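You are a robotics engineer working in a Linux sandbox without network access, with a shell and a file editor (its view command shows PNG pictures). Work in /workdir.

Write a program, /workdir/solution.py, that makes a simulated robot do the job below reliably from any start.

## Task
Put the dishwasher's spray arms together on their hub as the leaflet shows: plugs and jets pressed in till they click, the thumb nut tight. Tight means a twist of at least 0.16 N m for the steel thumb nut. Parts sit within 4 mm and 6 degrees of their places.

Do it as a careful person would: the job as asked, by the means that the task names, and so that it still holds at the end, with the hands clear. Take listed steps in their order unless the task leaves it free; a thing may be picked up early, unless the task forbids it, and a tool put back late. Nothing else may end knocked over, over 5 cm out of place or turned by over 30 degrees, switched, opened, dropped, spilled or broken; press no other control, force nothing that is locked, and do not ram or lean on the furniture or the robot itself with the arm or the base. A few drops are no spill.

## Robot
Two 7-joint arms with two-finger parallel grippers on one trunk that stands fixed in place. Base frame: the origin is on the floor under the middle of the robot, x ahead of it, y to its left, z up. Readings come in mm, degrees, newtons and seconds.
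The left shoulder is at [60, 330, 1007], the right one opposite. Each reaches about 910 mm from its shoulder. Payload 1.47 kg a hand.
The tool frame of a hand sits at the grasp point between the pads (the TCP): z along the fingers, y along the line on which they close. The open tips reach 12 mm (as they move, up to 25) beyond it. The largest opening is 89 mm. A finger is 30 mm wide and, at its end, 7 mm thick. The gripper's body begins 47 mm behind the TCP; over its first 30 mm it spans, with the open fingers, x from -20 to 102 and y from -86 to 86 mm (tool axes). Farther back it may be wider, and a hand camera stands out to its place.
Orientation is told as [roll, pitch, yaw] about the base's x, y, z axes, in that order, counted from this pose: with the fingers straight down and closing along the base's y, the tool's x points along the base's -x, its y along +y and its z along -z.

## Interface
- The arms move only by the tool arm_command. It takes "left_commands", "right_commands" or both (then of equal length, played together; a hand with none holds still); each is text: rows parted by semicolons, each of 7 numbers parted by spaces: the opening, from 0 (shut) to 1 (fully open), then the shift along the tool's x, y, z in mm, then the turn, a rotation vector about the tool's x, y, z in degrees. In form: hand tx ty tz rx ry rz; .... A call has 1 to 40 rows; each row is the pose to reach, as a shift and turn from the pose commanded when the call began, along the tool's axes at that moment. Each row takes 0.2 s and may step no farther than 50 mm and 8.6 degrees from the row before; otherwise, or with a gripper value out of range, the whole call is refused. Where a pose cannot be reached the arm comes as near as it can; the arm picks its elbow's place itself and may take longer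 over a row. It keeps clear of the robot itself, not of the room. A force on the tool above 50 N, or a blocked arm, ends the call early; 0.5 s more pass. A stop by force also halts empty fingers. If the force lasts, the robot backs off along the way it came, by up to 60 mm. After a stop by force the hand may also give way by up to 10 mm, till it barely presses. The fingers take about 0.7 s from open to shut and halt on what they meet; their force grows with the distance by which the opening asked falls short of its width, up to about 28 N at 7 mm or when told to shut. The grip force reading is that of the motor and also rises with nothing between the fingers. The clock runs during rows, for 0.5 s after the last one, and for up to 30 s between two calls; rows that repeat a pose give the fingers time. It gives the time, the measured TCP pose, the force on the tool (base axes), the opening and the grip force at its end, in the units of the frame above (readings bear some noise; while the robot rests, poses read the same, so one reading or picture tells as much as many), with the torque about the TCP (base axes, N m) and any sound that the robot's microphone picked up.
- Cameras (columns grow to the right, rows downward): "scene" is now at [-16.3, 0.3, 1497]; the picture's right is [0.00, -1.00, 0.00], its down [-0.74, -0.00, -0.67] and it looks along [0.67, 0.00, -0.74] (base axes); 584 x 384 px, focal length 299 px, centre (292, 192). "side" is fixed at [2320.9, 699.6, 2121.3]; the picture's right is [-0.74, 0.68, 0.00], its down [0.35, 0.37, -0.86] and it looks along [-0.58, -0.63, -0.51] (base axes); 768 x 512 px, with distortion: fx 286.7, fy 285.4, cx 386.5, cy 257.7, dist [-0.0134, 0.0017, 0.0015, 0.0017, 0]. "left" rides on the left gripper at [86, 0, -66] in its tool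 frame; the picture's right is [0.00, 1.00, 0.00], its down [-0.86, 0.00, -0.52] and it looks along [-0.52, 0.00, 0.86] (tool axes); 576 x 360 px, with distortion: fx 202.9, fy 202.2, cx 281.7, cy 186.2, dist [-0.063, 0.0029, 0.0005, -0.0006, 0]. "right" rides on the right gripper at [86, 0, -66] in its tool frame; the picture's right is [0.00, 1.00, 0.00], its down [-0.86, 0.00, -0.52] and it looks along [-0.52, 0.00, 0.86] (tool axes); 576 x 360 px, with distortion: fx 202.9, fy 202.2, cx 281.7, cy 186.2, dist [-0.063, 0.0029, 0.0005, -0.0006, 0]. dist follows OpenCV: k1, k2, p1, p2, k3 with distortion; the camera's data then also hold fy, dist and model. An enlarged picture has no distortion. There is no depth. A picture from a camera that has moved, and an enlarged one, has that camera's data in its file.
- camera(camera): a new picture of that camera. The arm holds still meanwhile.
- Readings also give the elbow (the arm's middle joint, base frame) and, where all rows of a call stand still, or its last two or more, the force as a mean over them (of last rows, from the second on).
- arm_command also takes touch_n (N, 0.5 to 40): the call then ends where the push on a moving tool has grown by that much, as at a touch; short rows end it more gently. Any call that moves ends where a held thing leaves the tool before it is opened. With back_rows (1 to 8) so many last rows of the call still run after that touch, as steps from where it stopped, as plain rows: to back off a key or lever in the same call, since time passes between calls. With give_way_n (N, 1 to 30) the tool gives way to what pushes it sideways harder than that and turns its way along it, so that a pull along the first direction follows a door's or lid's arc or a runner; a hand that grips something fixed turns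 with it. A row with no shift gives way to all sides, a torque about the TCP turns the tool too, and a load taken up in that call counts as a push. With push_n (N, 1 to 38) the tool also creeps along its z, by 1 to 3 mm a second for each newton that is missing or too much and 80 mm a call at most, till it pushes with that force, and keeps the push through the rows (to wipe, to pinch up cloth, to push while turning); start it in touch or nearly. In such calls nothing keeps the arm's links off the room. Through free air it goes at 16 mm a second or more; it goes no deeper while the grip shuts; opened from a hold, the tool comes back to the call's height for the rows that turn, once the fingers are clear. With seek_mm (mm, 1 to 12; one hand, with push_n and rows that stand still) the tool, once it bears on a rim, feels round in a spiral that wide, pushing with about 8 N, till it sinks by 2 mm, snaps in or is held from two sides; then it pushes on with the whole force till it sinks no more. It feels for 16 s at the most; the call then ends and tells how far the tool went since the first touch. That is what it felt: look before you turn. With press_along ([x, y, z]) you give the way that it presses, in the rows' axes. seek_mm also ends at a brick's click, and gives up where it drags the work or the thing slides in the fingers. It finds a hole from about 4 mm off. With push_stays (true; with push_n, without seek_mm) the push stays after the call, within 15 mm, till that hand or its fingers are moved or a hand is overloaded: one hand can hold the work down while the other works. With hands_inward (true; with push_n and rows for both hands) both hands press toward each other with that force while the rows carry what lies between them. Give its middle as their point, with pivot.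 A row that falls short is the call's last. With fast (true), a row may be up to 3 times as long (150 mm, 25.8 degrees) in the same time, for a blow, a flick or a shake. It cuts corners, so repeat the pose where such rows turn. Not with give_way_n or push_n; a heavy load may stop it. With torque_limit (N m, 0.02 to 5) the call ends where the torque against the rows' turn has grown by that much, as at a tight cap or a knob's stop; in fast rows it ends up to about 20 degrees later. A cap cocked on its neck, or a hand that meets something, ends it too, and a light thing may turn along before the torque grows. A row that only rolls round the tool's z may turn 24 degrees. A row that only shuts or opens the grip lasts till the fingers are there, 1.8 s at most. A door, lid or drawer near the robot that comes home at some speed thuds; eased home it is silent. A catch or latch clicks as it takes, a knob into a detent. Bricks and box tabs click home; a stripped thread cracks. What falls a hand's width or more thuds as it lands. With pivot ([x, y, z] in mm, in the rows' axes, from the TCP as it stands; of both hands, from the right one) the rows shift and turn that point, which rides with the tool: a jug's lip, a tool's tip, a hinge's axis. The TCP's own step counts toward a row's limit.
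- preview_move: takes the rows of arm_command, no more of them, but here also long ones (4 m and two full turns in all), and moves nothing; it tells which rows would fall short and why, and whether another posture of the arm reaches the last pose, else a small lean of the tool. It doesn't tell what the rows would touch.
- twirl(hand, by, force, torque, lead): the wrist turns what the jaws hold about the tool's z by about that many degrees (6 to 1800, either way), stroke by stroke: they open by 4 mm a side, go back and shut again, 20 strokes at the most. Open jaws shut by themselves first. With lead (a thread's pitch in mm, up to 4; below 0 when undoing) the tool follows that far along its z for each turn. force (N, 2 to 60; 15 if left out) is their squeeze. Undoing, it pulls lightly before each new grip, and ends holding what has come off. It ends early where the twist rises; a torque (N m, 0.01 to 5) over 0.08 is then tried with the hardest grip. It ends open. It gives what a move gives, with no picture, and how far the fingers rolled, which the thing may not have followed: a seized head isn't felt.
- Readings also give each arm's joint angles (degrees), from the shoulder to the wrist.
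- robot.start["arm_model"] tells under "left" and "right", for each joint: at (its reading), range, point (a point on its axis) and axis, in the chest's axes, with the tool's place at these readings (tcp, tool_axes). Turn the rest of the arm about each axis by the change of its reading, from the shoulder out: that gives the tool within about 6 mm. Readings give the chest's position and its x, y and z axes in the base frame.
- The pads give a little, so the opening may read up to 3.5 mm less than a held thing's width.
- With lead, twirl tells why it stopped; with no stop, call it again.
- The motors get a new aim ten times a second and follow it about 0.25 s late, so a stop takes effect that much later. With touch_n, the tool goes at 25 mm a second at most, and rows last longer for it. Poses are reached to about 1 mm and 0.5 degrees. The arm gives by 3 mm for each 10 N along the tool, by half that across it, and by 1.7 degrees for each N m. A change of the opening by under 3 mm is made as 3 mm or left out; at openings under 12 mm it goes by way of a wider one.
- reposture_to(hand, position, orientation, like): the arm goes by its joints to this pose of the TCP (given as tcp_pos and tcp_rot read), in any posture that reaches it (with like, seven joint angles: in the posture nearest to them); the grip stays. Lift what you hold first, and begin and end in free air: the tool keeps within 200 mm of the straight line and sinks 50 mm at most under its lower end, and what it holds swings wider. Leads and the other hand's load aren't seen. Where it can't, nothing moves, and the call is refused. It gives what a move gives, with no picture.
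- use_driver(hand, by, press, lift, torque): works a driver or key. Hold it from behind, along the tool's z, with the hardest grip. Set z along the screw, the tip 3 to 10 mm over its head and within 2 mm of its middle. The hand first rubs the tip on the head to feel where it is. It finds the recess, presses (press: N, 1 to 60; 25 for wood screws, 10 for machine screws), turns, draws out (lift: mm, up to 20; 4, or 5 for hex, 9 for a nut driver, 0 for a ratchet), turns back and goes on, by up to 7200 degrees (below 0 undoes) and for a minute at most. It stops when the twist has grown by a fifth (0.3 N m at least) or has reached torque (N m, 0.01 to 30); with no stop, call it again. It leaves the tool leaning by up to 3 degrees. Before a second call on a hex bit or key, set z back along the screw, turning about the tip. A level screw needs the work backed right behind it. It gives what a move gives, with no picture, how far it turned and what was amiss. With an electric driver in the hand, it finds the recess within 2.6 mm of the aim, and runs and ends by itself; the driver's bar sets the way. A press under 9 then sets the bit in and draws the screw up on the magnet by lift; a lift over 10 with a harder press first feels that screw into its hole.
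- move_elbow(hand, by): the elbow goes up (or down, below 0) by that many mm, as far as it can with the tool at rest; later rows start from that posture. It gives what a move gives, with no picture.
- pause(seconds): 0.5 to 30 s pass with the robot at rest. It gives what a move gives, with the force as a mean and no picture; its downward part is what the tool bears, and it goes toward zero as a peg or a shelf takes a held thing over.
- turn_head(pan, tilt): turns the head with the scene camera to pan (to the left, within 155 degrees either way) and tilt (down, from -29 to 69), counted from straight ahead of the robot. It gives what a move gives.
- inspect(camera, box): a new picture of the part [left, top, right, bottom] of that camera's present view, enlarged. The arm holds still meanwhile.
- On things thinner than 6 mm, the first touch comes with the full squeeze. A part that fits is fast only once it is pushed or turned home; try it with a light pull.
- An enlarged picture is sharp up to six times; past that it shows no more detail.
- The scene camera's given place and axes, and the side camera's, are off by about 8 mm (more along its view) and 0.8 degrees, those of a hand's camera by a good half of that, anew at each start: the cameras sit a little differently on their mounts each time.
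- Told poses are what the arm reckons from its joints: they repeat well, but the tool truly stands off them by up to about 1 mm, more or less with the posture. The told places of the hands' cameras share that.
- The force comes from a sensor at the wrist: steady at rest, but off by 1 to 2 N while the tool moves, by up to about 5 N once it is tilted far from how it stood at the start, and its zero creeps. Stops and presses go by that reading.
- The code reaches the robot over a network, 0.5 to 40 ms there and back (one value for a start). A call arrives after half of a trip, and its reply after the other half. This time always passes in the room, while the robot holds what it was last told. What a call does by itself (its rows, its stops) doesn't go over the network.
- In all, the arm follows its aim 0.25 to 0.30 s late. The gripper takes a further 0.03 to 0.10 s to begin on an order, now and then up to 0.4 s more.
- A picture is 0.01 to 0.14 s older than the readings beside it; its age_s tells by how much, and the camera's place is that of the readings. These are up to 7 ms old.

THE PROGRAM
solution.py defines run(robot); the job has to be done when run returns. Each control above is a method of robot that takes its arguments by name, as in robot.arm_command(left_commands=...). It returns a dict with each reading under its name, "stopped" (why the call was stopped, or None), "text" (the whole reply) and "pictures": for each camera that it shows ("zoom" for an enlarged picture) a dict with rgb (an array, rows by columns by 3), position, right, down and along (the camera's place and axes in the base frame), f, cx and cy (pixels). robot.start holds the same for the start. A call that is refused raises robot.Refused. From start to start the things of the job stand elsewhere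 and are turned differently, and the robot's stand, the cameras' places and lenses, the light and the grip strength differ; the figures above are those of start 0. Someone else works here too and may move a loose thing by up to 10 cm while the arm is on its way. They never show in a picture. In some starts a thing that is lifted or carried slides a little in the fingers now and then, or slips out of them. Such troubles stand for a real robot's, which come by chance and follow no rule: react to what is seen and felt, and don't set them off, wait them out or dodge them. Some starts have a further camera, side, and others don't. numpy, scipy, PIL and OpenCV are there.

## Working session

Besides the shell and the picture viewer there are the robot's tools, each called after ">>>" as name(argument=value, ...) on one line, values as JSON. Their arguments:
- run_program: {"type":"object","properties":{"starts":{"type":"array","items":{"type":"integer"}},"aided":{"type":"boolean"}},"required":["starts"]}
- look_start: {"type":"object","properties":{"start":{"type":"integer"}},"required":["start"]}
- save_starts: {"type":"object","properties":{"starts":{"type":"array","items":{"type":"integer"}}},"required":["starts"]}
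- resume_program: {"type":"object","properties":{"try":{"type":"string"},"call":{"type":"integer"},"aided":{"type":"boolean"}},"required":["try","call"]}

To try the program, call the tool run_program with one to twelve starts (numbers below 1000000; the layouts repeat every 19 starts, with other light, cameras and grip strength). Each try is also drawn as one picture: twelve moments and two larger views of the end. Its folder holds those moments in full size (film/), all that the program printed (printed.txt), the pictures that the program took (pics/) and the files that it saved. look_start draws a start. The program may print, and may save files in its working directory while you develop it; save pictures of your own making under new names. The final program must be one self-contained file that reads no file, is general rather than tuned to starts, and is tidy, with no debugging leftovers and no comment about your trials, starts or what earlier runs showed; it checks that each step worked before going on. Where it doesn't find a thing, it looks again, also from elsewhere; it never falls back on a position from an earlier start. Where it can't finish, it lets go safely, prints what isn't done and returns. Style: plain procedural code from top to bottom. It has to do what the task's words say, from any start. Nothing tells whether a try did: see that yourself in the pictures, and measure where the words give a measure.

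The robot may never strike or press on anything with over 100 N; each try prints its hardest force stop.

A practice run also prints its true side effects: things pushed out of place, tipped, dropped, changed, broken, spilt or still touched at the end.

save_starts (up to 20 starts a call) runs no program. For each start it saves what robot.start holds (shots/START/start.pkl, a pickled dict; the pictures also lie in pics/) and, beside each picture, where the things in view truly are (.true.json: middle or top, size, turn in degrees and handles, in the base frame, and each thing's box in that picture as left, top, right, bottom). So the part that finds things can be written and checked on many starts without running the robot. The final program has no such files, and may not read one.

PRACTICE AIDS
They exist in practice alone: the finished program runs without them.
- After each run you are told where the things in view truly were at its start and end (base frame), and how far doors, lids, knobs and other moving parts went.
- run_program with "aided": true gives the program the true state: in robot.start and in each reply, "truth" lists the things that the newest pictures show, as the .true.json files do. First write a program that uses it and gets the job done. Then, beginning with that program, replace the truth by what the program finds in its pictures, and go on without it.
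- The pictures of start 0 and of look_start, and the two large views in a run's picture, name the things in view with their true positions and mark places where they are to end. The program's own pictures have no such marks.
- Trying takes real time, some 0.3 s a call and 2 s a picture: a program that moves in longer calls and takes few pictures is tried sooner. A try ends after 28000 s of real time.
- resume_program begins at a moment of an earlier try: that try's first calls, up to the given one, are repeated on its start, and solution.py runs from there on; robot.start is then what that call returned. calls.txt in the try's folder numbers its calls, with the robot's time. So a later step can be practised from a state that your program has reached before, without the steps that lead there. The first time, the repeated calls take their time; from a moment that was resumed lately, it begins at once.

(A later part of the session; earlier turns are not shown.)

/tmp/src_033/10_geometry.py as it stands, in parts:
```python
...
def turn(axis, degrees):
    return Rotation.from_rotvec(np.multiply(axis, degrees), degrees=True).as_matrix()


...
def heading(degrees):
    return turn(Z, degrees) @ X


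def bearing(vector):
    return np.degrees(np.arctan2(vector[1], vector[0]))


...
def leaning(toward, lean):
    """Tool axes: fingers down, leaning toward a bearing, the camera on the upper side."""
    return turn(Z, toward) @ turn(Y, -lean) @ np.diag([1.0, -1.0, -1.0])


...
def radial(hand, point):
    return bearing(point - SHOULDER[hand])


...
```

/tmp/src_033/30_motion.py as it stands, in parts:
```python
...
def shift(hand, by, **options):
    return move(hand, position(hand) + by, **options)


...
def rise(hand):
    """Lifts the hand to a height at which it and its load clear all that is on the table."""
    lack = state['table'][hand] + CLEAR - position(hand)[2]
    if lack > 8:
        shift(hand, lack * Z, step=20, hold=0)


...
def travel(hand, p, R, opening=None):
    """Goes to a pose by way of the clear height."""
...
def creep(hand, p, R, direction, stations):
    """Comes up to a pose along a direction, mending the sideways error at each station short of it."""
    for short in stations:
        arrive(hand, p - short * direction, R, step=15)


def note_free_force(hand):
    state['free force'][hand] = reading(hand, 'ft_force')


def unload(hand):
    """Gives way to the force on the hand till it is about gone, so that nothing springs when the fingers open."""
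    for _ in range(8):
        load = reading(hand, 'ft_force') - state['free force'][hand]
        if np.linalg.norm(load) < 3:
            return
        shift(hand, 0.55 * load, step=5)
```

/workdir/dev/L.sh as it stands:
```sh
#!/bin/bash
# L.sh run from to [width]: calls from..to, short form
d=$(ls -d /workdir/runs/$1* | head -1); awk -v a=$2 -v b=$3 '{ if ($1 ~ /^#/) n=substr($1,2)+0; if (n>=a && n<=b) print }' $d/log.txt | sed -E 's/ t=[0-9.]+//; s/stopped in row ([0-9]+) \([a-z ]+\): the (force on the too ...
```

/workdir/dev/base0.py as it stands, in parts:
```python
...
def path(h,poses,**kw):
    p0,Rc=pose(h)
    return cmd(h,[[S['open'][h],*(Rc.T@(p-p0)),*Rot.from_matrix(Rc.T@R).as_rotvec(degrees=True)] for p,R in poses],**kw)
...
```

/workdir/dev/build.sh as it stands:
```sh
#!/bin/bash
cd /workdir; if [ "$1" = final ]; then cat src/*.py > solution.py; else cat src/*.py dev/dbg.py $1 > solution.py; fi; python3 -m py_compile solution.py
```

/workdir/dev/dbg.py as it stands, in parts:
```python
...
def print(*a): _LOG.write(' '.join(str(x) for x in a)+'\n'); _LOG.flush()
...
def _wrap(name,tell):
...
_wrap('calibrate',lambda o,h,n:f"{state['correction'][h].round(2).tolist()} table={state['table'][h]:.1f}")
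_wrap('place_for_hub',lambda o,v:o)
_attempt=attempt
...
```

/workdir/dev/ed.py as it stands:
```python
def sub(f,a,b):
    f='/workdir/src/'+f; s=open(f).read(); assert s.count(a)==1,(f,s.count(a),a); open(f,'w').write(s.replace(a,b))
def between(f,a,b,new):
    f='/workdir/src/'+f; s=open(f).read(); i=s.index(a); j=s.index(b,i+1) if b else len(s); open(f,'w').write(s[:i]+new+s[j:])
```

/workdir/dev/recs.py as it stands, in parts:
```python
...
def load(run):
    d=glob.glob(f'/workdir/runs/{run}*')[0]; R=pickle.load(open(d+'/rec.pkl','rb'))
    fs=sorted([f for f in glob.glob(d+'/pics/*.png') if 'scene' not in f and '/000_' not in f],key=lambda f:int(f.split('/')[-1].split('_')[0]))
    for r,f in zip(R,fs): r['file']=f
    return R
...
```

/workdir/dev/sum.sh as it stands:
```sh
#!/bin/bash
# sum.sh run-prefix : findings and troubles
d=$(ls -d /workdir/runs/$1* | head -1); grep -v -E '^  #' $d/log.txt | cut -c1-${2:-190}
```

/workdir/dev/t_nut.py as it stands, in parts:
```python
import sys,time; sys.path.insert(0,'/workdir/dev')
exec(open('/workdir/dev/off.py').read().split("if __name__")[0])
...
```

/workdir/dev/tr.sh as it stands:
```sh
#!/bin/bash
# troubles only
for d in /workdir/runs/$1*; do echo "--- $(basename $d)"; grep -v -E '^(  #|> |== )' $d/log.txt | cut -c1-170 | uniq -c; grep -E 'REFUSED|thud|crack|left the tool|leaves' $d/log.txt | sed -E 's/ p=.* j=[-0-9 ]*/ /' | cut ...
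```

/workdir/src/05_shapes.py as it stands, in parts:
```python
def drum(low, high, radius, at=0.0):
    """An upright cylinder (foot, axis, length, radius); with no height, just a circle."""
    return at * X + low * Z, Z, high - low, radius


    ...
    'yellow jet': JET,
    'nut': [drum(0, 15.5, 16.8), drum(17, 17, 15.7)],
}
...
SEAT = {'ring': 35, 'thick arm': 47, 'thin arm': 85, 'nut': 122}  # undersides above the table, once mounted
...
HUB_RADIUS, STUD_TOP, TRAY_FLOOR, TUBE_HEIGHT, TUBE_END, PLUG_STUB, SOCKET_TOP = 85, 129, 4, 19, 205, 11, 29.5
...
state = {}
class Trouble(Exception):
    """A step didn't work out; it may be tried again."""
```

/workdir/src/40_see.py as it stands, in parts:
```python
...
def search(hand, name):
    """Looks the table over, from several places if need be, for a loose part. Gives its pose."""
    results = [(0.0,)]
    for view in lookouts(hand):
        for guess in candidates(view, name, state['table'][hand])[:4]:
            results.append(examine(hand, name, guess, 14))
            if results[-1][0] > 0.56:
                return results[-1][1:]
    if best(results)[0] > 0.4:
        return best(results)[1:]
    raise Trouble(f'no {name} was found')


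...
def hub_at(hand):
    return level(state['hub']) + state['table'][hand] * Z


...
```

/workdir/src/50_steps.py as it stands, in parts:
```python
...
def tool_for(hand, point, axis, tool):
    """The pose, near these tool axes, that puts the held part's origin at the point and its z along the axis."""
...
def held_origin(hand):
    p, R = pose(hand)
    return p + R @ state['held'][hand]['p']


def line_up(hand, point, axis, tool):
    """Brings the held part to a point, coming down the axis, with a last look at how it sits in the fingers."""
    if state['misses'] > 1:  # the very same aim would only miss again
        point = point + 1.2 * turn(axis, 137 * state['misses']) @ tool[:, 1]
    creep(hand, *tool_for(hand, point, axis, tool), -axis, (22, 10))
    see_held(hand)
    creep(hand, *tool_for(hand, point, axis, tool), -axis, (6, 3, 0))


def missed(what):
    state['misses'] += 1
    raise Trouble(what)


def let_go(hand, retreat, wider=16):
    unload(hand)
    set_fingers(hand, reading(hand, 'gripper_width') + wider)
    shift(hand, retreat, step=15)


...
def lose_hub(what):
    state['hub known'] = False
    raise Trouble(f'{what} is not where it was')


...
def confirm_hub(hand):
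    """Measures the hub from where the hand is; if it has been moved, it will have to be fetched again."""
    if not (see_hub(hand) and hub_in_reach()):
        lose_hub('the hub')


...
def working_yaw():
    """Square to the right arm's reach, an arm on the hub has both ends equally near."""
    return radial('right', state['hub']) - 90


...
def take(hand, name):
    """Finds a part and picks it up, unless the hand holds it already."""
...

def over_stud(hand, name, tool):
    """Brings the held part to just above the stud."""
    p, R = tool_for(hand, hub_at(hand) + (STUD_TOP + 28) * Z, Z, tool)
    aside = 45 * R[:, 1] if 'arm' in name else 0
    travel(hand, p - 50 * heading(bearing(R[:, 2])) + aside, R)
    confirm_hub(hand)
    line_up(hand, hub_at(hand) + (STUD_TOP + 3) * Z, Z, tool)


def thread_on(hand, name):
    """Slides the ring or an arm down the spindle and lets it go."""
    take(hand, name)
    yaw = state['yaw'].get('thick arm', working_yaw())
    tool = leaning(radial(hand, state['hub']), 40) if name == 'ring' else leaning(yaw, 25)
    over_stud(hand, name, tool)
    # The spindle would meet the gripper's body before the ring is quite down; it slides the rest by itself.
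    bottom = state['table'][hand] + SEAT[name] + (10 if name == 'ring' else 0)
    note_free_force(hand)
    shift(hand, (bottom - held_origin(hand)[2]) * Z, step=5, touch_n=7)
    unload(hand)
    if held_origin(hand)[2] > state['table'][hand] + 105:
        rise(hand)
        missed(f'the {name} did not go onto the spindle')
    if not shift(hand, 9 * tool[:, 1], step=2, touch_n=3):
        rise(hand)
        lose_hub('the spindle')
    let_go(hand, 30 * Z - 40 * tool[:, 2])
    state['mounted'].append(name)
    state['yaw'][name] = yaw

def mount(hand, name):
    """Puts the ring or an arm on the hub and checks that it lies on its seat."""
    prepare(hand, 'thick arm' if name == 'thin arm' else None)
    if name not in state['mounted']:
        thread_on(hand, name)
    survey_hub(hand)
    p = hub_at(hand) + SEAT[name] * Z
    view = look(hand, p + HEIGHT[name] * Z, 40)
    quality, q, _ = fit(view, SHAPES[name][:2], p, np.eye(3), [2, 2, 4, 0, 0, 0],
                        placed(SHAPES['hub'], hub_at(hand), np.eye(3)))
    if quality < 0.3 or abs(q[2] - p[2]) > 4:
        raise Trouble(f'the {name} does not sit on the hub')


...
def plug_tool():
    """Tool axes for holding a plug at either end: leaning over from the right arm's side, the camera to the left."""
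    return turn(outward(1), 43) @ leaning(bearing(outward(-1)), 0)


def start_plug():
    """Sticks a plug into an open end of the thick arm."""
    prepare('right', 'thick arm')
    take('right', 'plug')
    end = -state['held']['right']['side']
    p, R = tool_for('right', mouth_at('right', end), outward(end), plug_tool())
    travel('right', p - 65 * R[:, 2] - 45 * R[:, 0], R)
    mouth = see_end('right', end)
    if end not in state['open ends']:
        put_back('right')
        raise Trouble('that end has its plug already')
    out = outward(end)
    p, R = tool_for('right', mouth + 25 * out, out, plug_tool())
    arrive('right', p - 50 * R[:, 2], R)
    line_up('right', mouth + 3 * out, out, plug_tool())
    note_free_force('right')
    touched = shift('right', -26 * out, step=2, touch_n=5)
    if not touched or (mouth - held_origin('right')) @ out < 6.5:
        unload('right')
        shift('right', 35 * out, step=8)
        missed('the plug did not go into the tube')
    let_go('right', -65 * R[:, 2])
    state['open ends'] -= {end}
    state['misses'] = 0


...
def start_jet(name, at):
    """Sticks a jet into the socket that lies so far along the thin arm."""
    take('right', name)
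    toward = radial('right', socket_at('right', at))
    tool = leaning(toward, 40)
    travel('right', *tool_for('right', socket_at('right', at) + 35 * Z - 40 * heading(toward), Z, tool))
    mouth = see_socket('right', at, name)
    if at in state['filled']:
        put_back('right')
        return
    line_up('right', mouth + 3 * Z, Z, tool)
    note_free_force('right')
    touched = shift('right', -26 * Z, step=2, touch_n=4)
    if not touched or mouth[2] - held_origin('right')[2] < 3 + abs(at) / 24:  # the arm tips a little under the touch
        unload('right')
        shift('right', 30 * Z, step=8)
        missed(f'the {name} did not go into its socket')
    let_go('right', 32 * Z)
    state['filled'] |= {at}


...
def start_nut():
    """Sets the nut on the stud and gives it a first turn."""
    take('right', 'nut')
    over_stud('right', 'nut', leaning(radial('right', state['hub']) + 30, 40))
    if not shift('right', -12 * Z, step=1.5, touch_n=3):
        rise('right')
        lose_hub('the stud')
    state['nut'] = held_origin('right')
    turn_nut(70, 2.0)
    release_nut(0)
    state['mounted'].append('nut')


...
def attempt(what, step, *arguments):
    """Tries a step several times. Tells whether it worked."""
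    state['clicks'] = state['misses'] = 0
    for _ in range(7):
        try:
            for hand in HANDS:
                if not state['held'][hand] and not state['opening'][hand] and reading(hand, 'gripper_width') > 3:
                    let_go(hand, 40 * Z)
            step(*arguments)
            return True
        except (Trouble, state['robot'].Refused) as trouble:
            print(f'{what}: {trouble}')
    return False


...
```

```bash
cd /workdir && dev/L.sh 033_start103 122 160 200 | head -60; grep -h -E 'examine left' runs/033*/log.txt | grep -oE '(thick|thin) arm [0-9]+ q=\[[^]]*\]' | awk '{print $1,$4,$5}' | tr -d 'q=[],' | awk '{m=($2<2*$3)?$2:2*$3; if(!($1 in lo)||m<lo[$1])lo[$1]=m} END{for(k in lo)print k,lo[k]}'
```

```text
  #122 l p=604.7 183.4 873.5 r=0.1 25.2 93.8 F=0.1 0.1 -0.3 w=88.7 reposture_to 
  #123 l p=606.1 183.4 875 r=-0.1 24.7 93.8 F=0.6 -0.1 -0.2 w=66.0 
> 44 examine left thick arm 14 q=[0.78, 0.63] [606.2 185.5 763. ] z=[0. 0. 1.] yaw=-86.4 err=[-0.8  0.5  0. ] tyaw=-86.0 tilt=0
  #126 l p=606.2 182.1 824.5 r=-0.1 25.1 93.6 F=0.3 0.4 0.1 w=66.0 reposture_to 
  #127 l p=606.3 182.6 823.3 r=-0.2 25.1 93.6 F=0.1 0.3 0.2 w=66.0 
> 46 examine left thick arm 6 q=[0.78, 0.58] [605.9 185.1 763. ] z=[0. 0. 1.] yaw=-86.1 err=[-1.1  0.1 -0. ] tyaw=-86.0 tilt=0
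  #130 l p=605.7 182.5 811.8 r=0.4 24.6 93.9 F=0.3 -0.1 0 w=66.0 
  #131 l p=607.1 181.3 788.8 r=-0.3 25.1 94 F=0.4 0.3 0.1 w=66.0 
  #132 l p=606.9 181.3 788.9 r=-0.2 25.1 94 F=0.5 -0.3 0.2 w=48.0 
  #133 l p=606.2 181.7 813.9 r=-0.2 25.1 94 F=0 0.1 0.1 w=5.3 stopped in row 6 (left hand): the held thing left the tool; the commanded pose is now the measured one
the thick arm: the thick arm slipped out of the fingers
  #134 l p=606.2 181.6 814 r=-0.2 25.1 94 F=0.1 -0.2 0.1 w=20.8 
  #135 l p=606.3 181.5 853.8 r=-0.2 25.1 94 F=0 0.2 -0.2 w=20.8 
  #136 l p=606 181.5 929.9 r=-0.3 25.1 94 F=0 0.1 0.1 w=20.8 
  #137 l p=569.9 199.6 1009.5 r=0 33 -179.8 F=0.2 0.3 -0.1 w=20.8 reposture_to 
  #138 l p=570.2 200.4 1010.5 r=-0.1 33 179.7 F=-0.1 0 0.1 w=88.3 
> 49 examine left thick arm 14 q=[0.87, 0.6] [605.5 187.3 763.1] z=[0. 0. 1.] yaw=-86.1 err=[-1.5  1.3  0.1] tyaw=-86.0 tilt=0
  #142 l p=606.1 184 930.1 r=0.3 25 94 F=0.1 0.1 0 w=88.7 reposture_to 
  #143 l p=606.1 183.6 874.5 r=0 25 93.9 F=0.2 -0.1 0.3 w=88.7 reposture_to 
  #144 l p=605 184.5 873.9 r=0.1 25 94 F=0.2 0.4 -0.1 w=65.7 
> 51 examine left thick arm 14 q=[0.77, 0.58] [605.9 186.3 763. ] z=[0. 0. 1.] yaw=-86.2 err=[-1.1  0.3 -0. ] tyaw=-86.0 tilt=0
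  #147 l p=605.6 183.6 823.9 r=-0.1 25 93.8 F=0.4 0.1 0.2 w=65.7 
> 53 examine left thick arm 6 q=[0.78, 0.59] [606.3 186.2 763.1] z=[0. 0. 1.] yaw=-86.0 err=[-0.7  0.2  0.1] tyaw=-86.0 tilt=0
  #150 l p=607.5 183 811.3 r=-0.1 25 93.8 F=0.3 0 0.1 w=65.7 
  #151 l p=606.4 182.9 789.3 r=0 25 94.3 F=0.4 0.1 -0.1 w=65.7 
  #152 l p=606.7 183.1 789.5 r=-0.1 25 94.3 F=0.7 -0.2 0.3 w=48.0 
  #153 l p=606.5 183.7 814.2 r=-0.1 25.1 94.3 F=0.2 -0.1 -3.7 w=48.0 
> 54 see_held left q=[0.65] thick arm mid=[-13.8   0.5  22.4] pitch=25.0 err=[-1.2 -0.4  0. ] tyaw=-86.0 tilt=0
  #155 l p=606.5 183.2 929.3 r=0 25 94.3 F=0.1 -0.1 -4.2 w=48.0 
  #156 l p=684.3 102.1 942 r=0 24.8 121.2 F=0.3 0.4 -3.3 w=48.0 reposture_to 
  #157 l p=682.9 101.8 942.9 r=0 24.8 121.1 F=-0.2 0.2 -3.5 w=48.0 
> 56 see_hub left q=[0.67, 0.66] True [745.3  86.7 740.3] err=[-0.7  1.7 -0.2] tyaw=-94.0 tilt=0
  #160 l p=746.8 84.8 939.9 r=-0.2 25.3 121 F=0.1 0 -3.3 w=48.0 
thin 
thick 
```

```bash
cd /workdir && cat > /tmp/e.py <<'EOF'
import sys; sys.path.insert(0,'/workdir/dev')
from ed import *
sub('05_shapes.py',"'nut': [drum(0, 15.5, 16.8), drum(17, 17, 15.7)],","'nut': [drum(0, 14, 16.6), drum(17, 17, 15.95)],")
sub('40_see.py',"            if results[-1][0] > 0.56:\n","            if results[-1][0] > (0.46 if name == 'nut' else 0.56):  # the knurls blur the nut's outline\n")
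sub('50_steps.py','''    if state['misses'] > 1:  # the very same aim would only miss again
        point = point + 1.2 * turn(axis, 137 * state['misses']) @ tool[:, 1]
''','')
between('50_steps.py','def missed(','def let_go(','''def insert(hand, mouth, axis, tool, depth, stroke, force):
    """Pushes the held part down the axis into a mouth, by the stroke at most. Gives how far in it got.

    Where it is stopped short of the depth, on the rim, it is tried a little aside, all round."""
    line_up(hand, mouth + 3 * axis, axis, tool)
    note_free_force(hand)
    aside = 1.5 * (X if axis[2] > 0.5 else Z)
    for angle in (None, 0, 180, 120, 300, 240, 60):
        if angle is not None:
            creep(hand, *tool_for(hand, mouth + 3 * axis + turn(axis, angle) @ aside, axis, tool), -axis, (3, 0))
        shift(hand, -(stroke + 3) * axis, step=2, touch_n=force)
        sunk = (mouth - held_origin(hand)) @ axis
        if sunk > depth:
            break
    unload(hand)
    return sunk


''')
sub('50_steps.py',"    state['clicks'] = state['misses'] = 0\n","    state['clicks'] = 0\n")
sub('50_steps.py',"    state['misses'] = 0\n","")
between('50_steps.py','def over_stud(','def mount(','''def over_stud(hand, name, tool):
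    """Brings the held part near the stud and measures the hub from there. Gives the top of the stud."""
    p, R = tool_for(hand, hub_at(hand) + (STUD_TOP + 28) * Z, Z, tool)
    aside = 45 * R[:, 1] if 'arm' in name else 0
    travel(hand, p - 50 * heading(bearing(R[:, 2])) + aside, R)
    confirm_hub(hand)
    return hub_at(hand) + STUD_TOP * Z


def thread_on(hand, name):
    """Slides the ring or an arm down the spindle and lets it go."""
    take(hand, name)
    yaw = state['yaw'].get('thick arm', working_yaw())
    tool = leaning(radial(hand, state['hub']), 40) if name == 'ring' else leaning(yaw, 25)
    # The spindle would meet the gripper's body before the ring is quite down; it slides the rest by itself.
    stroke = STUD_TOP - SEAT[name] - (10 if name == 'ring' else 0)
    if insert(hand, over_stud(hand, name, tool), Z, tool, 24, stroke, 7) < 24:
        rise(hand)
        raise Trouble(f'the {name} did not go onto the spindle')
    if not shift(hand, 9 * tool[:, 1], step=2, touch_n=3):
        rise(hand)
        lose_hub('the spindle')
    let_go(hand, 30 * Z - 40 * tool[:, 2])
    state['mounted'].append(name)
    state['yaw'][name] = yaw


''')
between('50_steps.py',"    line_up('right', mouth + 3 * out, out, plug_tool())","    let_go('right', -65 * R[:, 2])",'''    if not 6.5 < insert('right', mouth, out, plug_tool(), 6.5, 23, 5) < 20:
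        shift('right', 35 * out, step=8)
        raise Trouble('the plug did not go into the tube')
''')
between('50_steps.py',"    line_up('right', mouth + 3 * Z, Z, tool)","    let_go('right', 32 * Z)",'''    depth = 3 + abs(at) / 24  # the arm tips a little under the touch
    if not depth < insert('right', mouth, Z, tool, depth, 23, 4) < 20:
        shift('right', 30 * Z, step=8)
        raise Trouble(f'the {name} did not go into its socket')
''')
between('50_steps.py',"    over_stud('right', 'nut', leaning(","    if not shift('right', -12 * Z",'''    tool = leaning(radial('right', state['hub']) + 30, 40)
    line_up('right', over_stud('right', 'nut', tool) + 3 * Z, Z, tool)
''')
EOF
python3 /tmp/e.py; cat >> dev/dbg.py <<'EOF'
EOF
python3 - <<'EOF'
s=open('/workdir/dev/dbg.py').read()
s=s.replace("_wrap('place_for_hub'","_wrap('insert',lambda o,h,m,a,t,d,*r:f\"{state['held'][h]['name']} sunk={o:.1f} need={d:.1f} pokes={_D['pokes']}\")\n_creep=creep\ndef creep(h,p,R,d,st):\n    _D['pokes']=_D.get('pokes',0)+1 if st==(3,0) else 0; _creep(h,p,R,d,st)\n_wrap('place_for_hub'")
open('/workdir/dev/dbg.py','w').write(s)
EOF
dev/build.sh; python3 dev/lint.py
# depths reached by jets and plugs so far, and arm qualities
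python3 - <<'EOF'
import glob,re,numpy as np
q={}
for f in glob.glob('/workdir/runs/0[23]*/log.txt'):
    if f.split('/')[-2][:3] not in('029','033'): continue
    for l in open(f):
        m=re.search(r'examine left (\w+) arm \d+ q=\[([\d.]+), ([\d.]+)\]',l)
        if m: q.setdefault(m[1],[]).append((float(m[2]),float(m[3])))
for k,a in q.items(): a=np.array(a); print(k,len(a),a.min(0),a.mean(0))
EOF
```

```text
unused top: {'run'}
long: [] lines 1385
thick 60 [0.55 0.55] [0.76533333 0.6675    ]
thin 54 [0.62 0.53] [0.76444444 0.62481481]
```

```bash
cd /workdir && cat > /tmp/e.py <<'EOF'
import sys; sys.path.insert(0,'/workdir/dev')
from ed import *
sub('40_see.py',"(0.46 if name == 'nut' else 0.56):  # the knurls blur the nut's outline\n","(0.56 if name == 'plug' or 'jet' in name else 0.46):\n")
EOF
python3 /tmp/e.py; cat > dev/moved.py <<'EOF'
import sys,glob,pickle,numpy as np
for d in sorted(sum([glob.glob(f'/workdir/runs/{p}*') for p in sys.argv[1:]],[])):
    try: R=pickle.load(open(d+'/rec.pkl','rb'))
    except Exception: continue
    known={}
    for i,r in enumerate(R):
        for t in r['truth']:
            c=np.array(t['centre'])
            if c[2]>768 or 'tray' in t['name']: continue
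            L=known.setdefault(t['name'],[])
            if all(np.linalg.norm(c-o)>4 for o in L):
                n=2 if ('jet' in t['name'] or 'plug' in t['name']) else 1
                if len(L)>=n: print(d.split('/')[-1],i,r['tag'],t['name'],c,t['tilt'],'was',[o.tolist() for o in L])
                L.append(c)
EOF
python3 dev/moved.py 011 016 017 022 027 028 029 033
```

```text
(no output)
```

```bash
cd /workdir && dev/build.sh && python3 dev/lint.py
```

```text
unused top: {'run'}
long: [] lines 1385
```

>>> run_program(starts=[102,110,106,113,114,115,116,117,118,119], aided=true)

```text
start 102: the program ran to its end; ended at 834 s after 618 calls; force stops 0; side effects: none; picture: runs/034_start102/film.png
truly, at the start (base frame, mm): spray arm hub middle [758.0, 145.0, 805.0], turned -91.0 degrees; bearing ring middle [595.0, -177.0, 750.0], turned -3.0 degrees; thick wash arm middle [606.0, 164.0, 763.0], turned -89.0 degrees; thin rinse arm middle [536.0, 162.0, 762.0], turned -89.0 degrees; end plug middle [657.0, -183.0, 761.0], turned -3.0 degrees; end plug middle [652.0, -252.0, 761.0], turned 177.0 degrees; blue rinse jet middle [719.0, -186.0, 758.0], turned -3.0 degrees; blue rinse jet middle [770.0, -259.0, 758.0], turned -3.0 degrees; yellow rinse jet middle [715.0, -256.0, 758.0], turned -3.0 degrees; yellow rinse jet middle [774.0, -190.0, 758.0], turned -3.0 degrees; steel thumb nut middle [590.0, -251.0, 753.0], turned -3.0 degrees; jet tray middle [687.0, -220.0, 747.0], turned -93.0 degrees; spray arm tray middle [572.0, 163.0, 747.0], turned -89.0 degrees
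truly, at the end (base frame, mm): spray arm hub middle [738.0, 88.0, 805.0], turned -91.0 degrees; bearing ring middle [738.0, 88.0, 781.0], turned 9.0 degrees; thick wash arm middle [739.0, 88.0, 806.0], turned -88.0 degrees; thin rinse arm middle [739.0, 87.0, 843.0], turned -87.0 degrees; end plug middle [733.0, 296.0, 806.0], turned -178.0 degrees; end plug middle [746.0, -121.0, 806.0], turned 2.0 degrees; blue rinse jet middle [731.0, 257.0, 859.0], turned 0.0 degrees; blue rinse jet middle [747.0, -83.0, 859.0], turned -20.0 degrees; yellow rinse jet middle [735.0, 167.0, 859.0], turned -5.0 degrees; yellow rinse jet middle [743.0, 7.0, 859.0], turned -17.0 degrees; steel thumb nut middle [738.0, 88.0, 871.0], turned -25.0 degrees; spray arm tray middle [572.0, 163.0, 747.0], turned -89.0 degrees; jet tray middle [688.0, -220.0, 747.0], turned -93.0 degrees

start 110: the program ran to its end; ended at 890 s after 624 calls; force stops 0; side effects: none; picture: runs/034_start110/film.png
truly, at the start (base frame, mm): spray arm hub middle [764.0, 112.0, 805.0], turned -95.0 degrees; bearing ring middle [596.0, -144.0, 750.0], turned 1.0 degrees; thick wash arm middle [602.0, 234.0, 763.0], turned -87.0 degrees; thin rinse arm middle [532.0, 231.0, 762.0], turned -87.0 degrees; end plug middle [658.0, -146.0, 761.0], turned 0.0 degrees; end plug middle [659.0, -215.0, 761.0], turned -179.0 degrees; blue rinse jet middle [721.0, -145.0, 758.0], turned 1.0 degrees; blue rinse jet middle [777.0, -214.0, 758.0], turned 1.0 degrees; yellow rinse jet middle [722.0, -215.0, 758.0], turned 1.0 degrees; yellow rinse jet middle [776.0, -144.0, 758.0], turned 1.0 degrees; steel thumb nut middle [597.0, -218.0, 753.0], turned 1.0 degrees; spray arm tray middle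 [568.0, 233.0, 747.0], turned -87.0 degrees; jet tray middle [692.0, -180.0, 747.0], turned -89.0 degrees
truly, at the end (base frame, mm): spray arm hub middle [746.0, 92.0, 805.0], turned -92.0 degrees; bearing ring middle [746.0, 92.0, 781.0], turned 13.0 degrees; thick wash arm middle [747.0, 92.0, 806.0], turned -87.0 degrees; thin rinse arm middle [746.0, 92.0, 843.0], turned -85.0 degrees; end plug middle [734.0, 300.0, 806.0], turned -177.0 degrees; end plug middle [759.0, -116.0, 806.0], turned 3.0 degrees; blue rinse jet middle [732.0, 261.0, 859.0], turned 2.0 degrees; blue rinse jet middle [761.0, -78.0, 859.0], turned -20.0 degrees; yellow rinse jet middle [740.0, 171.0, 859.0], turned 0.0 degrees; yellow rinse jet middle [753.0, 12.0, 859.0], turned -17.0 degrees; steel thumb nut middle [746.0, 92.0, 871.0], turned -24.0 degrees; spray arm tray middle [568.0, 233.0, 747.0], turned -87.0 degrees; jet tray middle [693.0, -181.0, 747.0], turned -90.0 degrees

start 106: the program ran to its end; ended at 861 s after 633 calls; force stops 0; side effects: none; picture: runs/034_start106/film.png
truly, at the start (base frame, mm): spray arm hub middle [773.0, 129.0, 805.0], turned -94.0 degrees; bearing ring middle [577.0, -181.0, 750.0], turned -10.0 degrees; thick wash arm middle [605.0, 157.0, 763.0], turned -90.0 degrees; thin rinse arm middle [535.0, 158.0, 762.0], turned -90.0 degrees; end plug middle [638.0, -194.0, 761.0], turned -11.0 degrees; end plug middle [626.0, -262.0, 761.0], turned 170.0 degrees; blue rinse jet middle [700.0, -205.0, 758.0], turned -10.0 degrees; blue rinse jet middle [741.0, -284.0, 758.0], turned -10.0 degrees; yellow rinse jet middle [687.0, -274.0, 758.0], turned -10.0 degrees; yellow rinse jet middle [754.0, -215.0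, 758.0], turned -10.0 degrees; steel thumb nut middle [564.0, -254.0, 753.0], turned -10.0 degrees; spray arm tray middle [571.0, 158.0, 747.0], turned -90.0 degrees; jet tray middle [664.0, -234.0, 747.0], turned -100.0 degrees
truly, at the end (base frame, mm): spray arm hub middle [744.0, 89.0, 805.0], turned -95.0 degrees; bearing ring middle [744.0, 89.0, 781.0], turned 5.0 degrees; thick wash arm middle [745.0, 89.0, 806.0], turned -90.0 degrees; thin rinse arm middle [744.0, 90.0, 843.0], turned -91.0 degrees; end plug middle [743.0, 298.0, 806.0], turned -180.0 degrees; end plug middle [746.0, -119.0, 806.0], turned 0.0 degrees; blue rinse jet middle [746.0, 260.0, 859.0], turned -6.0 degrees; blue rinse jet middle [742.0, -80.0, 859.0], turned -29.0 degrees; yellow rinse jet middle [745.0, 170.0, 859.0], turned -10.0 degrees; yellow rinse jet middle [743.0, 10.0, 859.0], turned -24.0 degrees; steel thumb nut middle [744.0, 89.0, 871.0], turned -28.0 degrees; jet tray middle [664.0, -234.0, 747.0], turned -100.0 degrees; spray arm tray middle [571.0, 158.0, 747.0], turned -90.0 degrees

start 113: the program ran to its end; ended at 858 s after 634 calls; force stops 0; side effects: none; picture: runs/034_start113/film.png
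truly, at the start (base frame, mm): spray arm hub middle [768.0, 185.0, 805.0], turned -98.0 degrees; bearing ring middle [604.0, -180.0, 750.0], turned -2.0 degrees; thick wash arm middle [600.0, 190.0, 763.0], turned -93.0 degrees; thin rinse arm middle [530.0, 193.0, 762.0], turned -93.0 degrees; end plug middle [666.0, -185.0, 761.0], turned -2.0 degrees; end plug middle [663.0, -254.0, 761.0], turned 178.0 degrees; blue rinse jet middle [729.0, -188.0, 758.0], turned -2.0 degrees; blue rinse jet middle [781.0, -260.0, 758.0], turned -2.0 degrees; yellow rinse jet middle [726.0, -258.0, 758.0], turned -2.0 degrees; yellow rinse jet middle [784.0, -190.0, 758.0], turned -2.0 degrees; steel thumb nut middle [601.0, -254.0, 753.0], turned -2.0 degrees; jet tray middle [698.0, -221.0, 747.0], turned -92.0 degrees; spray arm tray middle [566.0, 191.0, 747.0], turned -93.0 degrees
truly, at the end (base frame, mm): spray arm hub middle [728.0, 91.0, 805.0], turned -98.0 degrees; bearing ring middle [728.0, 91.0, 781.0], turned 14.0 degrees; thick wash arm middle [728.0, 91.0, 806.0], turned -92.0 degrees; thin rinse arm middle [729.0, 91.0, 843.0], turned -92.0 degrees; end plug middle [735.0, 299.0, 806.0], turned 178.0 degrees; end plug middle [722.0, -118.0, 806.0], turned -2.0 degrees; blue rinse jet middle [736.0, 260.0, 859.0], turned -3.0 degrees; blue rinse jet middle [721.0, -79.0, 859.0], turned -24.0 degrees; yellow rinse jet middle [732.0, 170.0, 859.0], turned -10.0 degrees; yellow rinse jet middle [725.0, 11.0, 859.0], turned -24.0 degrees; steel thumb nut middle [728.0, 91.0, 871.0], turned -21.0 degrees; spray arm tray middle [566.0, 191.0, 747.0], turned -93.0 degrees; jet tray middle [698.0, -222.0, 747.0], turned -92.0 degrees

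start 114: the program ran to its end; ended at 880 s after 631 calls; force stops 0; side effects: none; picture: runs/034_start114/film.png
truly, at the start (base frame, mm): spray arm hub middle [777.0, 122.0, 805.0], turned -91.0 degrees; bearing ring middle [600.0, -178.0, 750.0], turned -1.0 degrees; thick wash arm middle [592.0, 141.0, 763.0], turned -91.0 degrees; thin rinse arm middle [522.0, 143.0, 762.0], turned -91.0 degrees; end plug middle [662.0, -181.0, 761.0], turned -1.0 degrees; end plug middle [661.0, -250.0, 761.0], turned 179.0 degrees; blue rinse jet middle [725.0, -182.0, 758.0], turned -1.0 degrees; blue rinse jet middle [779.0, -254.0, 758.0], turned -1.0 degrees; yellow rinse jet middle [724.0, -252.0, 758.0], turned -1.0 degrees; yellow rinse jet middle [780.0, -184.0, 758.0], turned -1.0 degrees; steel thumb nut middle [599.0, -252.0, 753.0], turned -1.0 degrees; spray arm tray middle [558.0, 142.0, 747.0], turned -91.0 degrees
truly, at the end (base frame, mm): spray arm hub middle [730.0, 66.0, 805.0], turned -91.0 degrees; bearing ring middle [730.0, 66.0, 781.0], turned 14.0 degrees; thick wash arm middle [731.0, 66.0, 806.0], turned -90.0 degrees; thin rinse arm middle [731.0, 66.0, 843.0], turned -89.0 degrees; end plug middle [731.0, 275.0, 806.0], turned 180.0 degrees; end plug middle [731.0, -143.0, 806.0], turned 0.0 degrees; blue rinse jet middle [728.0, 236.0, 859.0], turned 0.0 degrees; blue rinse jet middle [733.0, -104.0, 859.0], turned -14.0 degrees; yellow rinse jet middle [730.0, 146.0, 859.0], turned -3.0 degrees; yellow rinse jet middle [732.0, -14.0, 859.0], turned -17.0 degrees; steel thumb nut middle [730.0, 66.0, 871.0], turned -21.0 degrees; spray arm tray middle [558.0, 142.0, 747.0], turned -91.0 degrees; jet tray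 middle [695.0, -216.0, 747.0], turned -91.0 degrees

start 115: the program ran to its end; ended at 821 s after 612 calls; force stops 0; side effects: none; picture: runs/034_start115/film.png
truly, at the start (base frame, mm): spray arm hub middle [763.0, 133.0, 805.0], turned -91.0 degrees; bearing ring middle [539.0, -188.0, 750.0], turned -6.0 degrees; thick wash arm middle [615.0, 192.0, 763.0], turned -91.0 degrees; thin rinse arm middle [545.0, 193.0, 762.0], turned -91.0 degrees; end plug middle [600.0, -197.0, 761.0], turned -6.0 degrees; end plug middle [593.0, -265.0, 761.0], turned 174.0 degrees; blue rinse jet middle [663.0, -203.0, 758.0], turned -6.0 degrees; blue rinse jet middle [710.0, -278.0, 758.0], turned -6.0 degrees; yellow rinse jet middle [655.0, -273.0, 758.0], turned -6.0 degrees; yellow rinse jet middle [717.0, -209.0, 758.0], turned -6.0 degrees; steel thumb nut middle [531.0, -261.0, 753.0], turned -6.0 degrees; spray arm tray middle [581.0, 192.0, 747.0], turned -91.0 degrees; jet tray middle [629.0, -235.0, 747.0], turned -96.0 degrees
truly, at the end (base frame, mm): spray arm hub middle [745.0, 88.0, 805.0], turned -93.0 degrees; bearing ring middle [744.0, 87.0, 781.0], turned 10.0 degrees; thick wash arm middle [746.0, 88.0, 806.0], turned -90.0 degrees; thin rinse arm middle [745.0, 87.0, 843.0], turned -91.0 degrees; end plug middle [746.0, 296.0, 806.0], turned 180.0 degrees; end plug middle [745.0, -121.0, 806.0], turned 0.0 degrees; blue rinse jet middle [747.0, 257.0, 859.0], turned -4.0 degrees; blue rinse jet middle [743.0, -83.0, 859.0], turned -25.0 degrees; yellow rinse jet middle [746.0, 167.0, 859.0], turned -7.0 degrees; yellow rinse jet middle [744.0, 7.0, 859.0], turned -21.0 degrees; steel thumb nut middle [745.0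, 88.0, 871.0], turned -25.0 degrees; jet tray middle [629.0, -235.0, 747.0], turned -96.0 degrees; spray arm tray middle [581.0, 192.0, 747.0], turned -91.0 degrees

start 116: the program ran to its end; ended at 854 s after 627 calls; force stops 0; side effects: none; picture: runs/034_start116/film.png
truly, at the start (base frame, mm): spray arm hub middle [770.0, 124.0, 805.0], turned -95.0 degrees; bearing ring middle [549.0, -192.0, 750.0], turned 15.0 degrees; thick wash arm middle [606.0, 225.0, 763.0], turned -92.0 degrees; thin rinse arm middle [536.0, 228.0, 762.0], turned -92.0 degrees; end plug middle [609.0, -178.0, 761.0], turned 15.0 degrees; end plug middle [627.0, -245.0, 761.0], turned -165.0 degrees; blue rinse jet middle [670.0, -161.0, 758.0], turned 15.0 degrees; blue rinse jet middle [741.0, -214.0, 758.0], turned 15.0 degrees; yellow rinse jet middle [688.0, -228.0, 758.0], turned 15.0 degrees; yellow rinse jet middle [723.0, -147.0, 758.0], turned 15.0 degrees; steel thumb nut middle [568.0, -263.0, 753.0], turned 15.0 degrees; spray arm tray middle [572.0, 227.0, 747.0], turned -92.0 degrees; jet tray middle [650.0, -203.0, 747.0], turned -75.0 degrees
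truly, at the end (base frame, mm): spray arm hub middle [742.0, 86.0, 805.0], turned -92.0 degrees; bearing ring middle [743.0, 86.0, 781.0], turned 24.0 degrees; thick wash arm middle [743.0, 85.0, 806.0], turned -92.0 degrees; thin rinse arm middle [743.0, 85.0, 843.0], turned -91.0 degrees; end plug middle [749.0, 294.0, 806.0], turned 178.0 degrees; end plug middle [736.0, -123.0, 806.0], turned -2.0 degrees; blue rinse jet middle [745.0, 255.0, 859.0], turned 9.0 degrees; blue rinse jet middle [741.0, -85.0, 859.0], turned -7.0 degrees; yellow rinse jet middle [743.0, 165.0, 859.0], turned 11.0 degrees; yellow rinse jet middle [742.0, 5.0, 859.0], turned -6.0 degrees; steel thumb nut middle [742.0, 86.0, 871.0], turned -8.0 degrees; spray arm tray middle [572.0, 227.0, 747.0], turned -92.0 degrees; jet tray middle [651.0, -202.0, 747.0], turned -75.0 degrees

start 117: the program ran to its end; ended at 847 s after 617 calls; force stops 0; side effects: none; picture: runs/034_start117/film.png
truly, at the start (base frame, mm): spray arm hub middle [761.0, 236.0, 805.0], turned -90.0 degrees; bearing ring middle [601.0, -70.0, 750.0], turned -7.0 degrees; thick wash arm middle [606.0, 275.0, 763.0], turned -88.0 degrees; thin rinse arm middle [536.0, 273.0, 762.0], turned -88.0 degrees; end plug middle [662.0, -79.0, 761.0], turned -7.0 degrees; end plug middle [654.0, -148.0, 761.0], turned 173.0 degrees; blue rinse jet middle [725.0, -86.0, 758.0], turned -7.0 degrees; blue rinse jet middle [771.0, -162.0, 758.0], turned -7.0 degrees; yellow rinse jet middle [717.0, -156.0, 758.0], turned -7.0 degrees; yellow rinse jet middle [779.0, -93.0, 758.0], turned -7.0 degrees; steel thumb nut middle [592.0, -143.0, 753.0], turned -7.0 degrees; spray arm tray middle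 [572.0, 274.0, 747.0], turned -88.0 degrees
truly, at the end (base frame, mm): spray arm hub middle [744.0, 89.0, 805.0], turned -86.0 degrees; bearing ring middle [744.0, 90.0, 781.0], turned -6.0 degrees; thick wash arm middle [744.0, 89.0, 806.0], turned -87.0 degrees; thin rinse arm middle [744.0, 89.0, 843.0], turned -88.0 degrees; end plug middle [733.0, 298.0, 806.0], turned -177.0 degrees; end plug middle [756.0, -119.0, 806.0], turned 3.0 degrees; blue rinse jet middle [749.0, -81.0, 859.0], turned -36.0 degrees; blue rinse jet middle [738.0, 259.0, 859.0], turned -3.0 degrees; yellow rinse jet middle [741.0, 169.0, 859.0], turned -8.0 degrees; yellow rinse jet middle [746.0, 9.0, 859.0], turned -27.0 degrees; steel thumb nut middle [744.0, 89.0, 871.0], turned -43.0 degrees; spray arm tray middle [572.0, 274.0, 747.0], turned -88.0 degrees; jet tray middle [691.0, -117.0, 747.0], turned -97.0 degrees

start 118: the program ran to its end; ended at 846 s after 617 calls; force stops 0; side effects: none; picture: runs/034_start118/film.png
truly, at the start (base frame, mm): spray arm hub middle [765.0, 196.0, 805.0], turned -99.0 degrees; bearing ring middle [526.0, -57.0, 750.0], turned -2.0 degrees; thick wash arm middle [597.0, 299.0, 763.0], turned -91.0 degrees; thin rinse arm middle [527.0, 301.0, 762.0], turned -91.0 degrees; end plug middle [588.0, -61.0, 761.0], turned -2.0 degrees; end plug middle [586.0, -130.0, 761.0], turned 179.0 degrees; blue rinse jet middle [651.0, -62.0, 758.0], turned -2.0 degrees; blue rinse jet middle [704.0, -134.0, 758.0], turned -2.0 degrees; yellow rinse jet middle [649.0, -132.0, 758.0], turned -2.0 degrees; yellow rinse jet middle [706.0, -64.0, 758.0], turned -2.0 degrees; steel thumb nut middle [524.0, -131.0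, 753.0], turned -2.0 degrees; jet tray middle [620.0, -97.0, 747.0], turned -92.0 degrees; spray arm tray middle [563.0, 300.0, 747.0], turned -91.0 degrees
truly, at the end (base frame, mm): spray arm hub middle [731.0, 89.0, 805.0], turned -98.0 degrees; bearing ring middle [731.0, 89.0, 781.0], turned -2.0 degrees; thick wash arm middle [732.0, 89.0, 806.0], turned -90.0 degrees; thin rinse arm middle [731.0, 89.0, 843.0], turned -90.0 degrees; end plug middle [732.0, 297.0, 806.0], turned 180.0 degrees; end plug middle [732.0, -120.0, 806.0], turned 0.0 degrees; blue rinse jet middle [730.0, -81.0, 859.0], turned -40.0 degrees; blue rinse jet middle [733.0, 259.0, 859.0], turned -3.0 degrees; yellow rinse jet middle [732.0, 169.0, 859.0], turned -13.0 degrees; yellow rinse jet middle [731.0, 9.0, 859.0], turned -30.0 degrees; steel thumb nut middle [731.0, 89.0, 871.0], turned -34.0 degrees; spray arm tray middle [563.0, 300.0, 747.0], turned -91.0 degrees; jet tray middle [620.0, -97.0, 747.0], turned -92.0 degrees

start 119: the program ran to its end; ended at 861 s after 616 calls; force stops 0; side effects: none; picture: runs/034_start119/film.png
truly, at the start (base frame, mm): spray arm hub middle [768.0, 110.0, 805.0], turned -97.0 degrees; bearing ring middle [595.0, -185.0, 750.0], turned 0.0 degrees; thick wash arm middle [606.0, 211.0, 763.0], turned -93.0 degrees; thin rinse arm middle [536.0, 214.0, 762.0], turned -93.0 degrees; end plug middle [657.0, -188.0, 761.0], turned -1.0 degrees; end plug middle [656.0, -257.0, 761.0], turned 180.0 degrees; blue rinse jet middle [720.0, -188.0, 758.0], turned 0.0 degrees; blue rinse jet middle [774.0, -258.0, 758.0], turned 0.0 degrees; yellow rinse jet middle [719.0, -258.0, 758.0], turned 0.0 degrees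; yellow rinse jet middle [775.0, -188.0, 758.0], turned 0.0 degrees; steel thumb nut middle [594.0, -259.0, 753.0], turned 0.0 degrees; spray arm tray middle [572.0, 213.0, 747.0], turned -93.0 degrees; jet tray middle [690.0, -222.0, 747.0], turned -90.0 degrees
truly, at the end (base frame, mm): spray arm hub middle [770.0, 57.0, 805.0], turned -98.0 degrees; bearing ring middle [770.0, 56.0, 781.0], turned 8.0 degrees; thick wash arm middle [771.0, 57.0, 806.0], turned -92.0 degrees; thin rinse arm middle [771.0, 57.0, 843.0], turned -93.0 degrees; end plug middle [778.0, 265.0, 806.0], turned 178.0 degrees; end plug middle [764.0, -152.0, 806.0], turned -2.0 degrees; blue rinse jet middle [779.0, 227.0, 859.0], turned 0.0 degrees; blue rinse jet middle [763.0, -113.0, 859.0], turned -25.0 degrees; yellow rinse jet middle [775.0, 137.0, 859.0], turned -2.0 degrees; yellow rinse jet middle [767.0, -23.0, 859.0], turned -19.0 degrees; steel thumb nut middle [770.0, 57.0, 871.0], turned -26.0 degrees; spray arm tray middle [572.0, 213.0, 747.0], turned -93.0 degrees; jet tray middle [690.0, -222.0, 747.0], turned -90.0 degrees
```

```bash
cd /workdir && dev/tr.sh 034 | grep -v reposture_to; grep -h ' insert ' runs/034*/log.txt | sed -E 's/.*q=\[[^]]*\] //' | awk '{n=$1; if($2!~/sunk/){n=$1"_"$2}; for(i=1;i<=NF;i++){if($i~/sunk/)s=substr($i,6); if($i~/need/)d=substr($i,6); if($i~/pokes/)p=substr($i,7)}; a[n]=a[n]" "s(p>0?"*"p:""); nd[n]=d} END{for(k in a)print k,nd[k]":",a[k]}'; python3 dev/moved.py 034
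```

```text
--- 034_start102
      1 !! moved spray arm hub [758.0, 145.0, 805.0] [738.0, 88.0, 805.0] -91.0
== end # 618 cpu 21
--- 034_start106
      1 !! moved spray arm hub [773.0, 129.0, 805.0] [744.0, 89.0, 805.0] -94.0
== end # 633 cpu 21
--- 034_start110
      1 the bearing ring: the hub is not where it was
      1 !! moved spray arm hub [764.0, 112.0, 805.0] [776.0, 178.0, 805.0] -96.0
      1 !! moved spray arm hub [776.0, 178.0, 805.0] [746.0, 92.0, 805.0] -91.0
== end # 624 cpu 23
--- 034_start113
      1 !! moved spray arm hub [768.0, 185.0, 805.0] [728.0, 91.0, 805.0] -98.0
== end # 634 cpu 21
--- 034_start114
      1 the bearing ring: the hub is not where it was
      1 !! moved spray arm hub [777.0, 122.0, 805.0] [730.0, 66.0, 805.0] -91.0
== end # 631 cpu 23
--- 034_start115
      1 !! moved spray arm hub [763.0, 133.0, 805.0] [745.0, 88.0, 805.0] -93.0
== end # 612 cpu 21
--- 034_start116
      1 !! moved spray arm hub [770.0, 124.0, 805.0] [741.0, 86.0, 805.0] -92.0
      1 the thumb nut: the nut is not where it was
== end # 627 cpu 21
--- 034_start117
      1 !! moved spray arm hub [761.0, 236.0, 805.0] [743.0, 90.0, 805.0] -86.0
== end # 617 cpu 20
--- 034_start118
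      1 !! moved spray arm hub [765.0, 196.0, 805.0] [731.0, 89.0, 805.0] -98.0
== end # 617 cpu 20
--- 034_start119
      1 the bearing ring: the hub is not where it was
      1 !! moved spray arm hub [768.0, 110.0, 805.0] [770.0, 57.0, 805.0] -98.0
== end # 616 cpu 23
034_start116 122 examine steel thumb nut [ 593. -217.  753.] 0 was [[568.0, -263.0, 753.0]]
034_start117 58 examine steel thumb nut [610. -84. 753.] 0 was [[592.0, -143.0, 753.0]]awk: cmd. line:1: error: attempt to use non-function `s' in function call
```

```bash
cd /workdir && cat > dev/ins.py <<'EOF'
import sys,glob,re
a={}
for f in sorted(sum([glob.glob(f'/workdir/runs/{p}*/log.txt') for p in sys.argv[1:]],[])):
    for l in open(f):
        m=re.search(r'insert .*\] (.*) sunk=([-\d.]+) need=([\d.]+) pokes=(\d+)',l)
        if m: a.setdefault((m[1],m[3]),[]).append(m[2]+(f'*{m[4]}({f.split("/")[-2][9:]})' if m[4]!='0' else ''))
for k,v in a.items(): print(k,' '.join(v))
EOF
python3 dev/ins.py 034; dev/sum.sh 034_start116 160 | sed -n '/== the thumb/,/== lining/p'; grep -h -E 'see_held' runs/034*/log.txt | grep -oE 'q=\[[0-9.]+\] [a-z ]+ mid' | sort | awk '!s[$2$3]++'
```

```text
('ring', '24.0') 83.8 84.3 84.1 83.8 84.2 83.4 83.7 83.5 84.5 83.2
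('thick arm', '24.0') 81.2 81.9 81.8 81.0 81.8 81.6 81.8 81.5 82.1 81.9
('plug', '6.5') 10.4 9.8 10.7 10.2 9.4*1(110) 9.8*1(110) 11.2 9.5 9.8 10.3 9.9 11.3 10.8 10.4 11.0 10.4 9.7 10.6 10.8 10.5
('thin arm', '24.0') 43.7 43.4 43.5 39.1 36.9*1(114) 43.6 43.5 42.9 44.1 43.1
('blue jet', '10.1') 12.9 13.2 13.7 14.2 12.5 13.2 14.6 14.2 13.4 12.5 12.5 14.2 13.6 15.2 14.1 14.2 13.5 13.7 13.1 14.4
('yellow jet', '6.3') 9.3 8.2 9.9 10.0 8.8 8.7 9.9 9.3 9.6 9.0 9.6 9.7 10.5 10.6 9.9 9.7 9.1 8.8 9.8 9.6
== the thumb nut # 455 cpu 18
> 120 examine right nut 14 q=[0.54] [ 569.2 -263.4  750. ] z=[0. 0. 1.] yaw=0.0 err=[ 0.2 -0.4 -3. ] tyaw=15.0 tilt=0
> 121 examine right nut 14 q=[0.52] [ 569.2 -264.2  749.9] z=[0. 0. 1.] yaw=0.0 err=[ 0.2 -1.2 -3.1] tyaw=15.0 tilt=0
> 122 examine right nut 6 q=[0.11] [ 564.  -267.1  750. ] z=[0. 0. 1.] yaw=0.0 err=[-29.  -50.1  -3. ] tyaw=11.0 tilt=0
the thumb nut: the nut is not where it was
> 124 examine right nut 14 q=[0.49] [ 594.3 -217.9  750. ] z=[0. 0. 1.] yaw=0.0 err=[ 1.3 -0.9 -3. ] tyaw=11.0 tilt=0
> 125 examine right nut 14 q=[0.46] [ 594.2 -218.4  750. ] z=[0. 0. 1.] yaw=0.0 err=[ 1.2 -1.4 -3. ] tyaw=11.0 tilt=0
> 126 examine right nut 6 q=[0.57] [ 594.2 -217.7  749.8] z=[0. 0. 1.] yaw=0.0 err=[ 1.2 -0.7 -3.2] tyaw=11.0 tilt=0
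> 127 see_held right q=[0.62] nut mid=[-11.2  -0.1  21.9] pitch=40.4 err=[-0.  -1.4 -2.8] tyaw=11.0 tilt=0
> 129 see_hub right q=[0.56, 0.46] True [742.2  84.3 738.9] err=[ 1.2 -1.7 -1.6] tyaw=-92.0 tilt=0
> 130 see_held right q=[0.64] nut mid=[-11.1   0.   22. ] pitch=40.4 err=[ 0.9 -1.1 -3. ] tyaw=61.0 tilt=1
== lining the arms up # 602 cpu 20
q=[0.37] thin arm mid
q=[0.57] nut mid
q=[0.57] plug mid
q=[0.57] thick arm mid
q=[0.5] ring mid
q=[0.74] blue jet mid
q=[0.77] yellow jet mid
```

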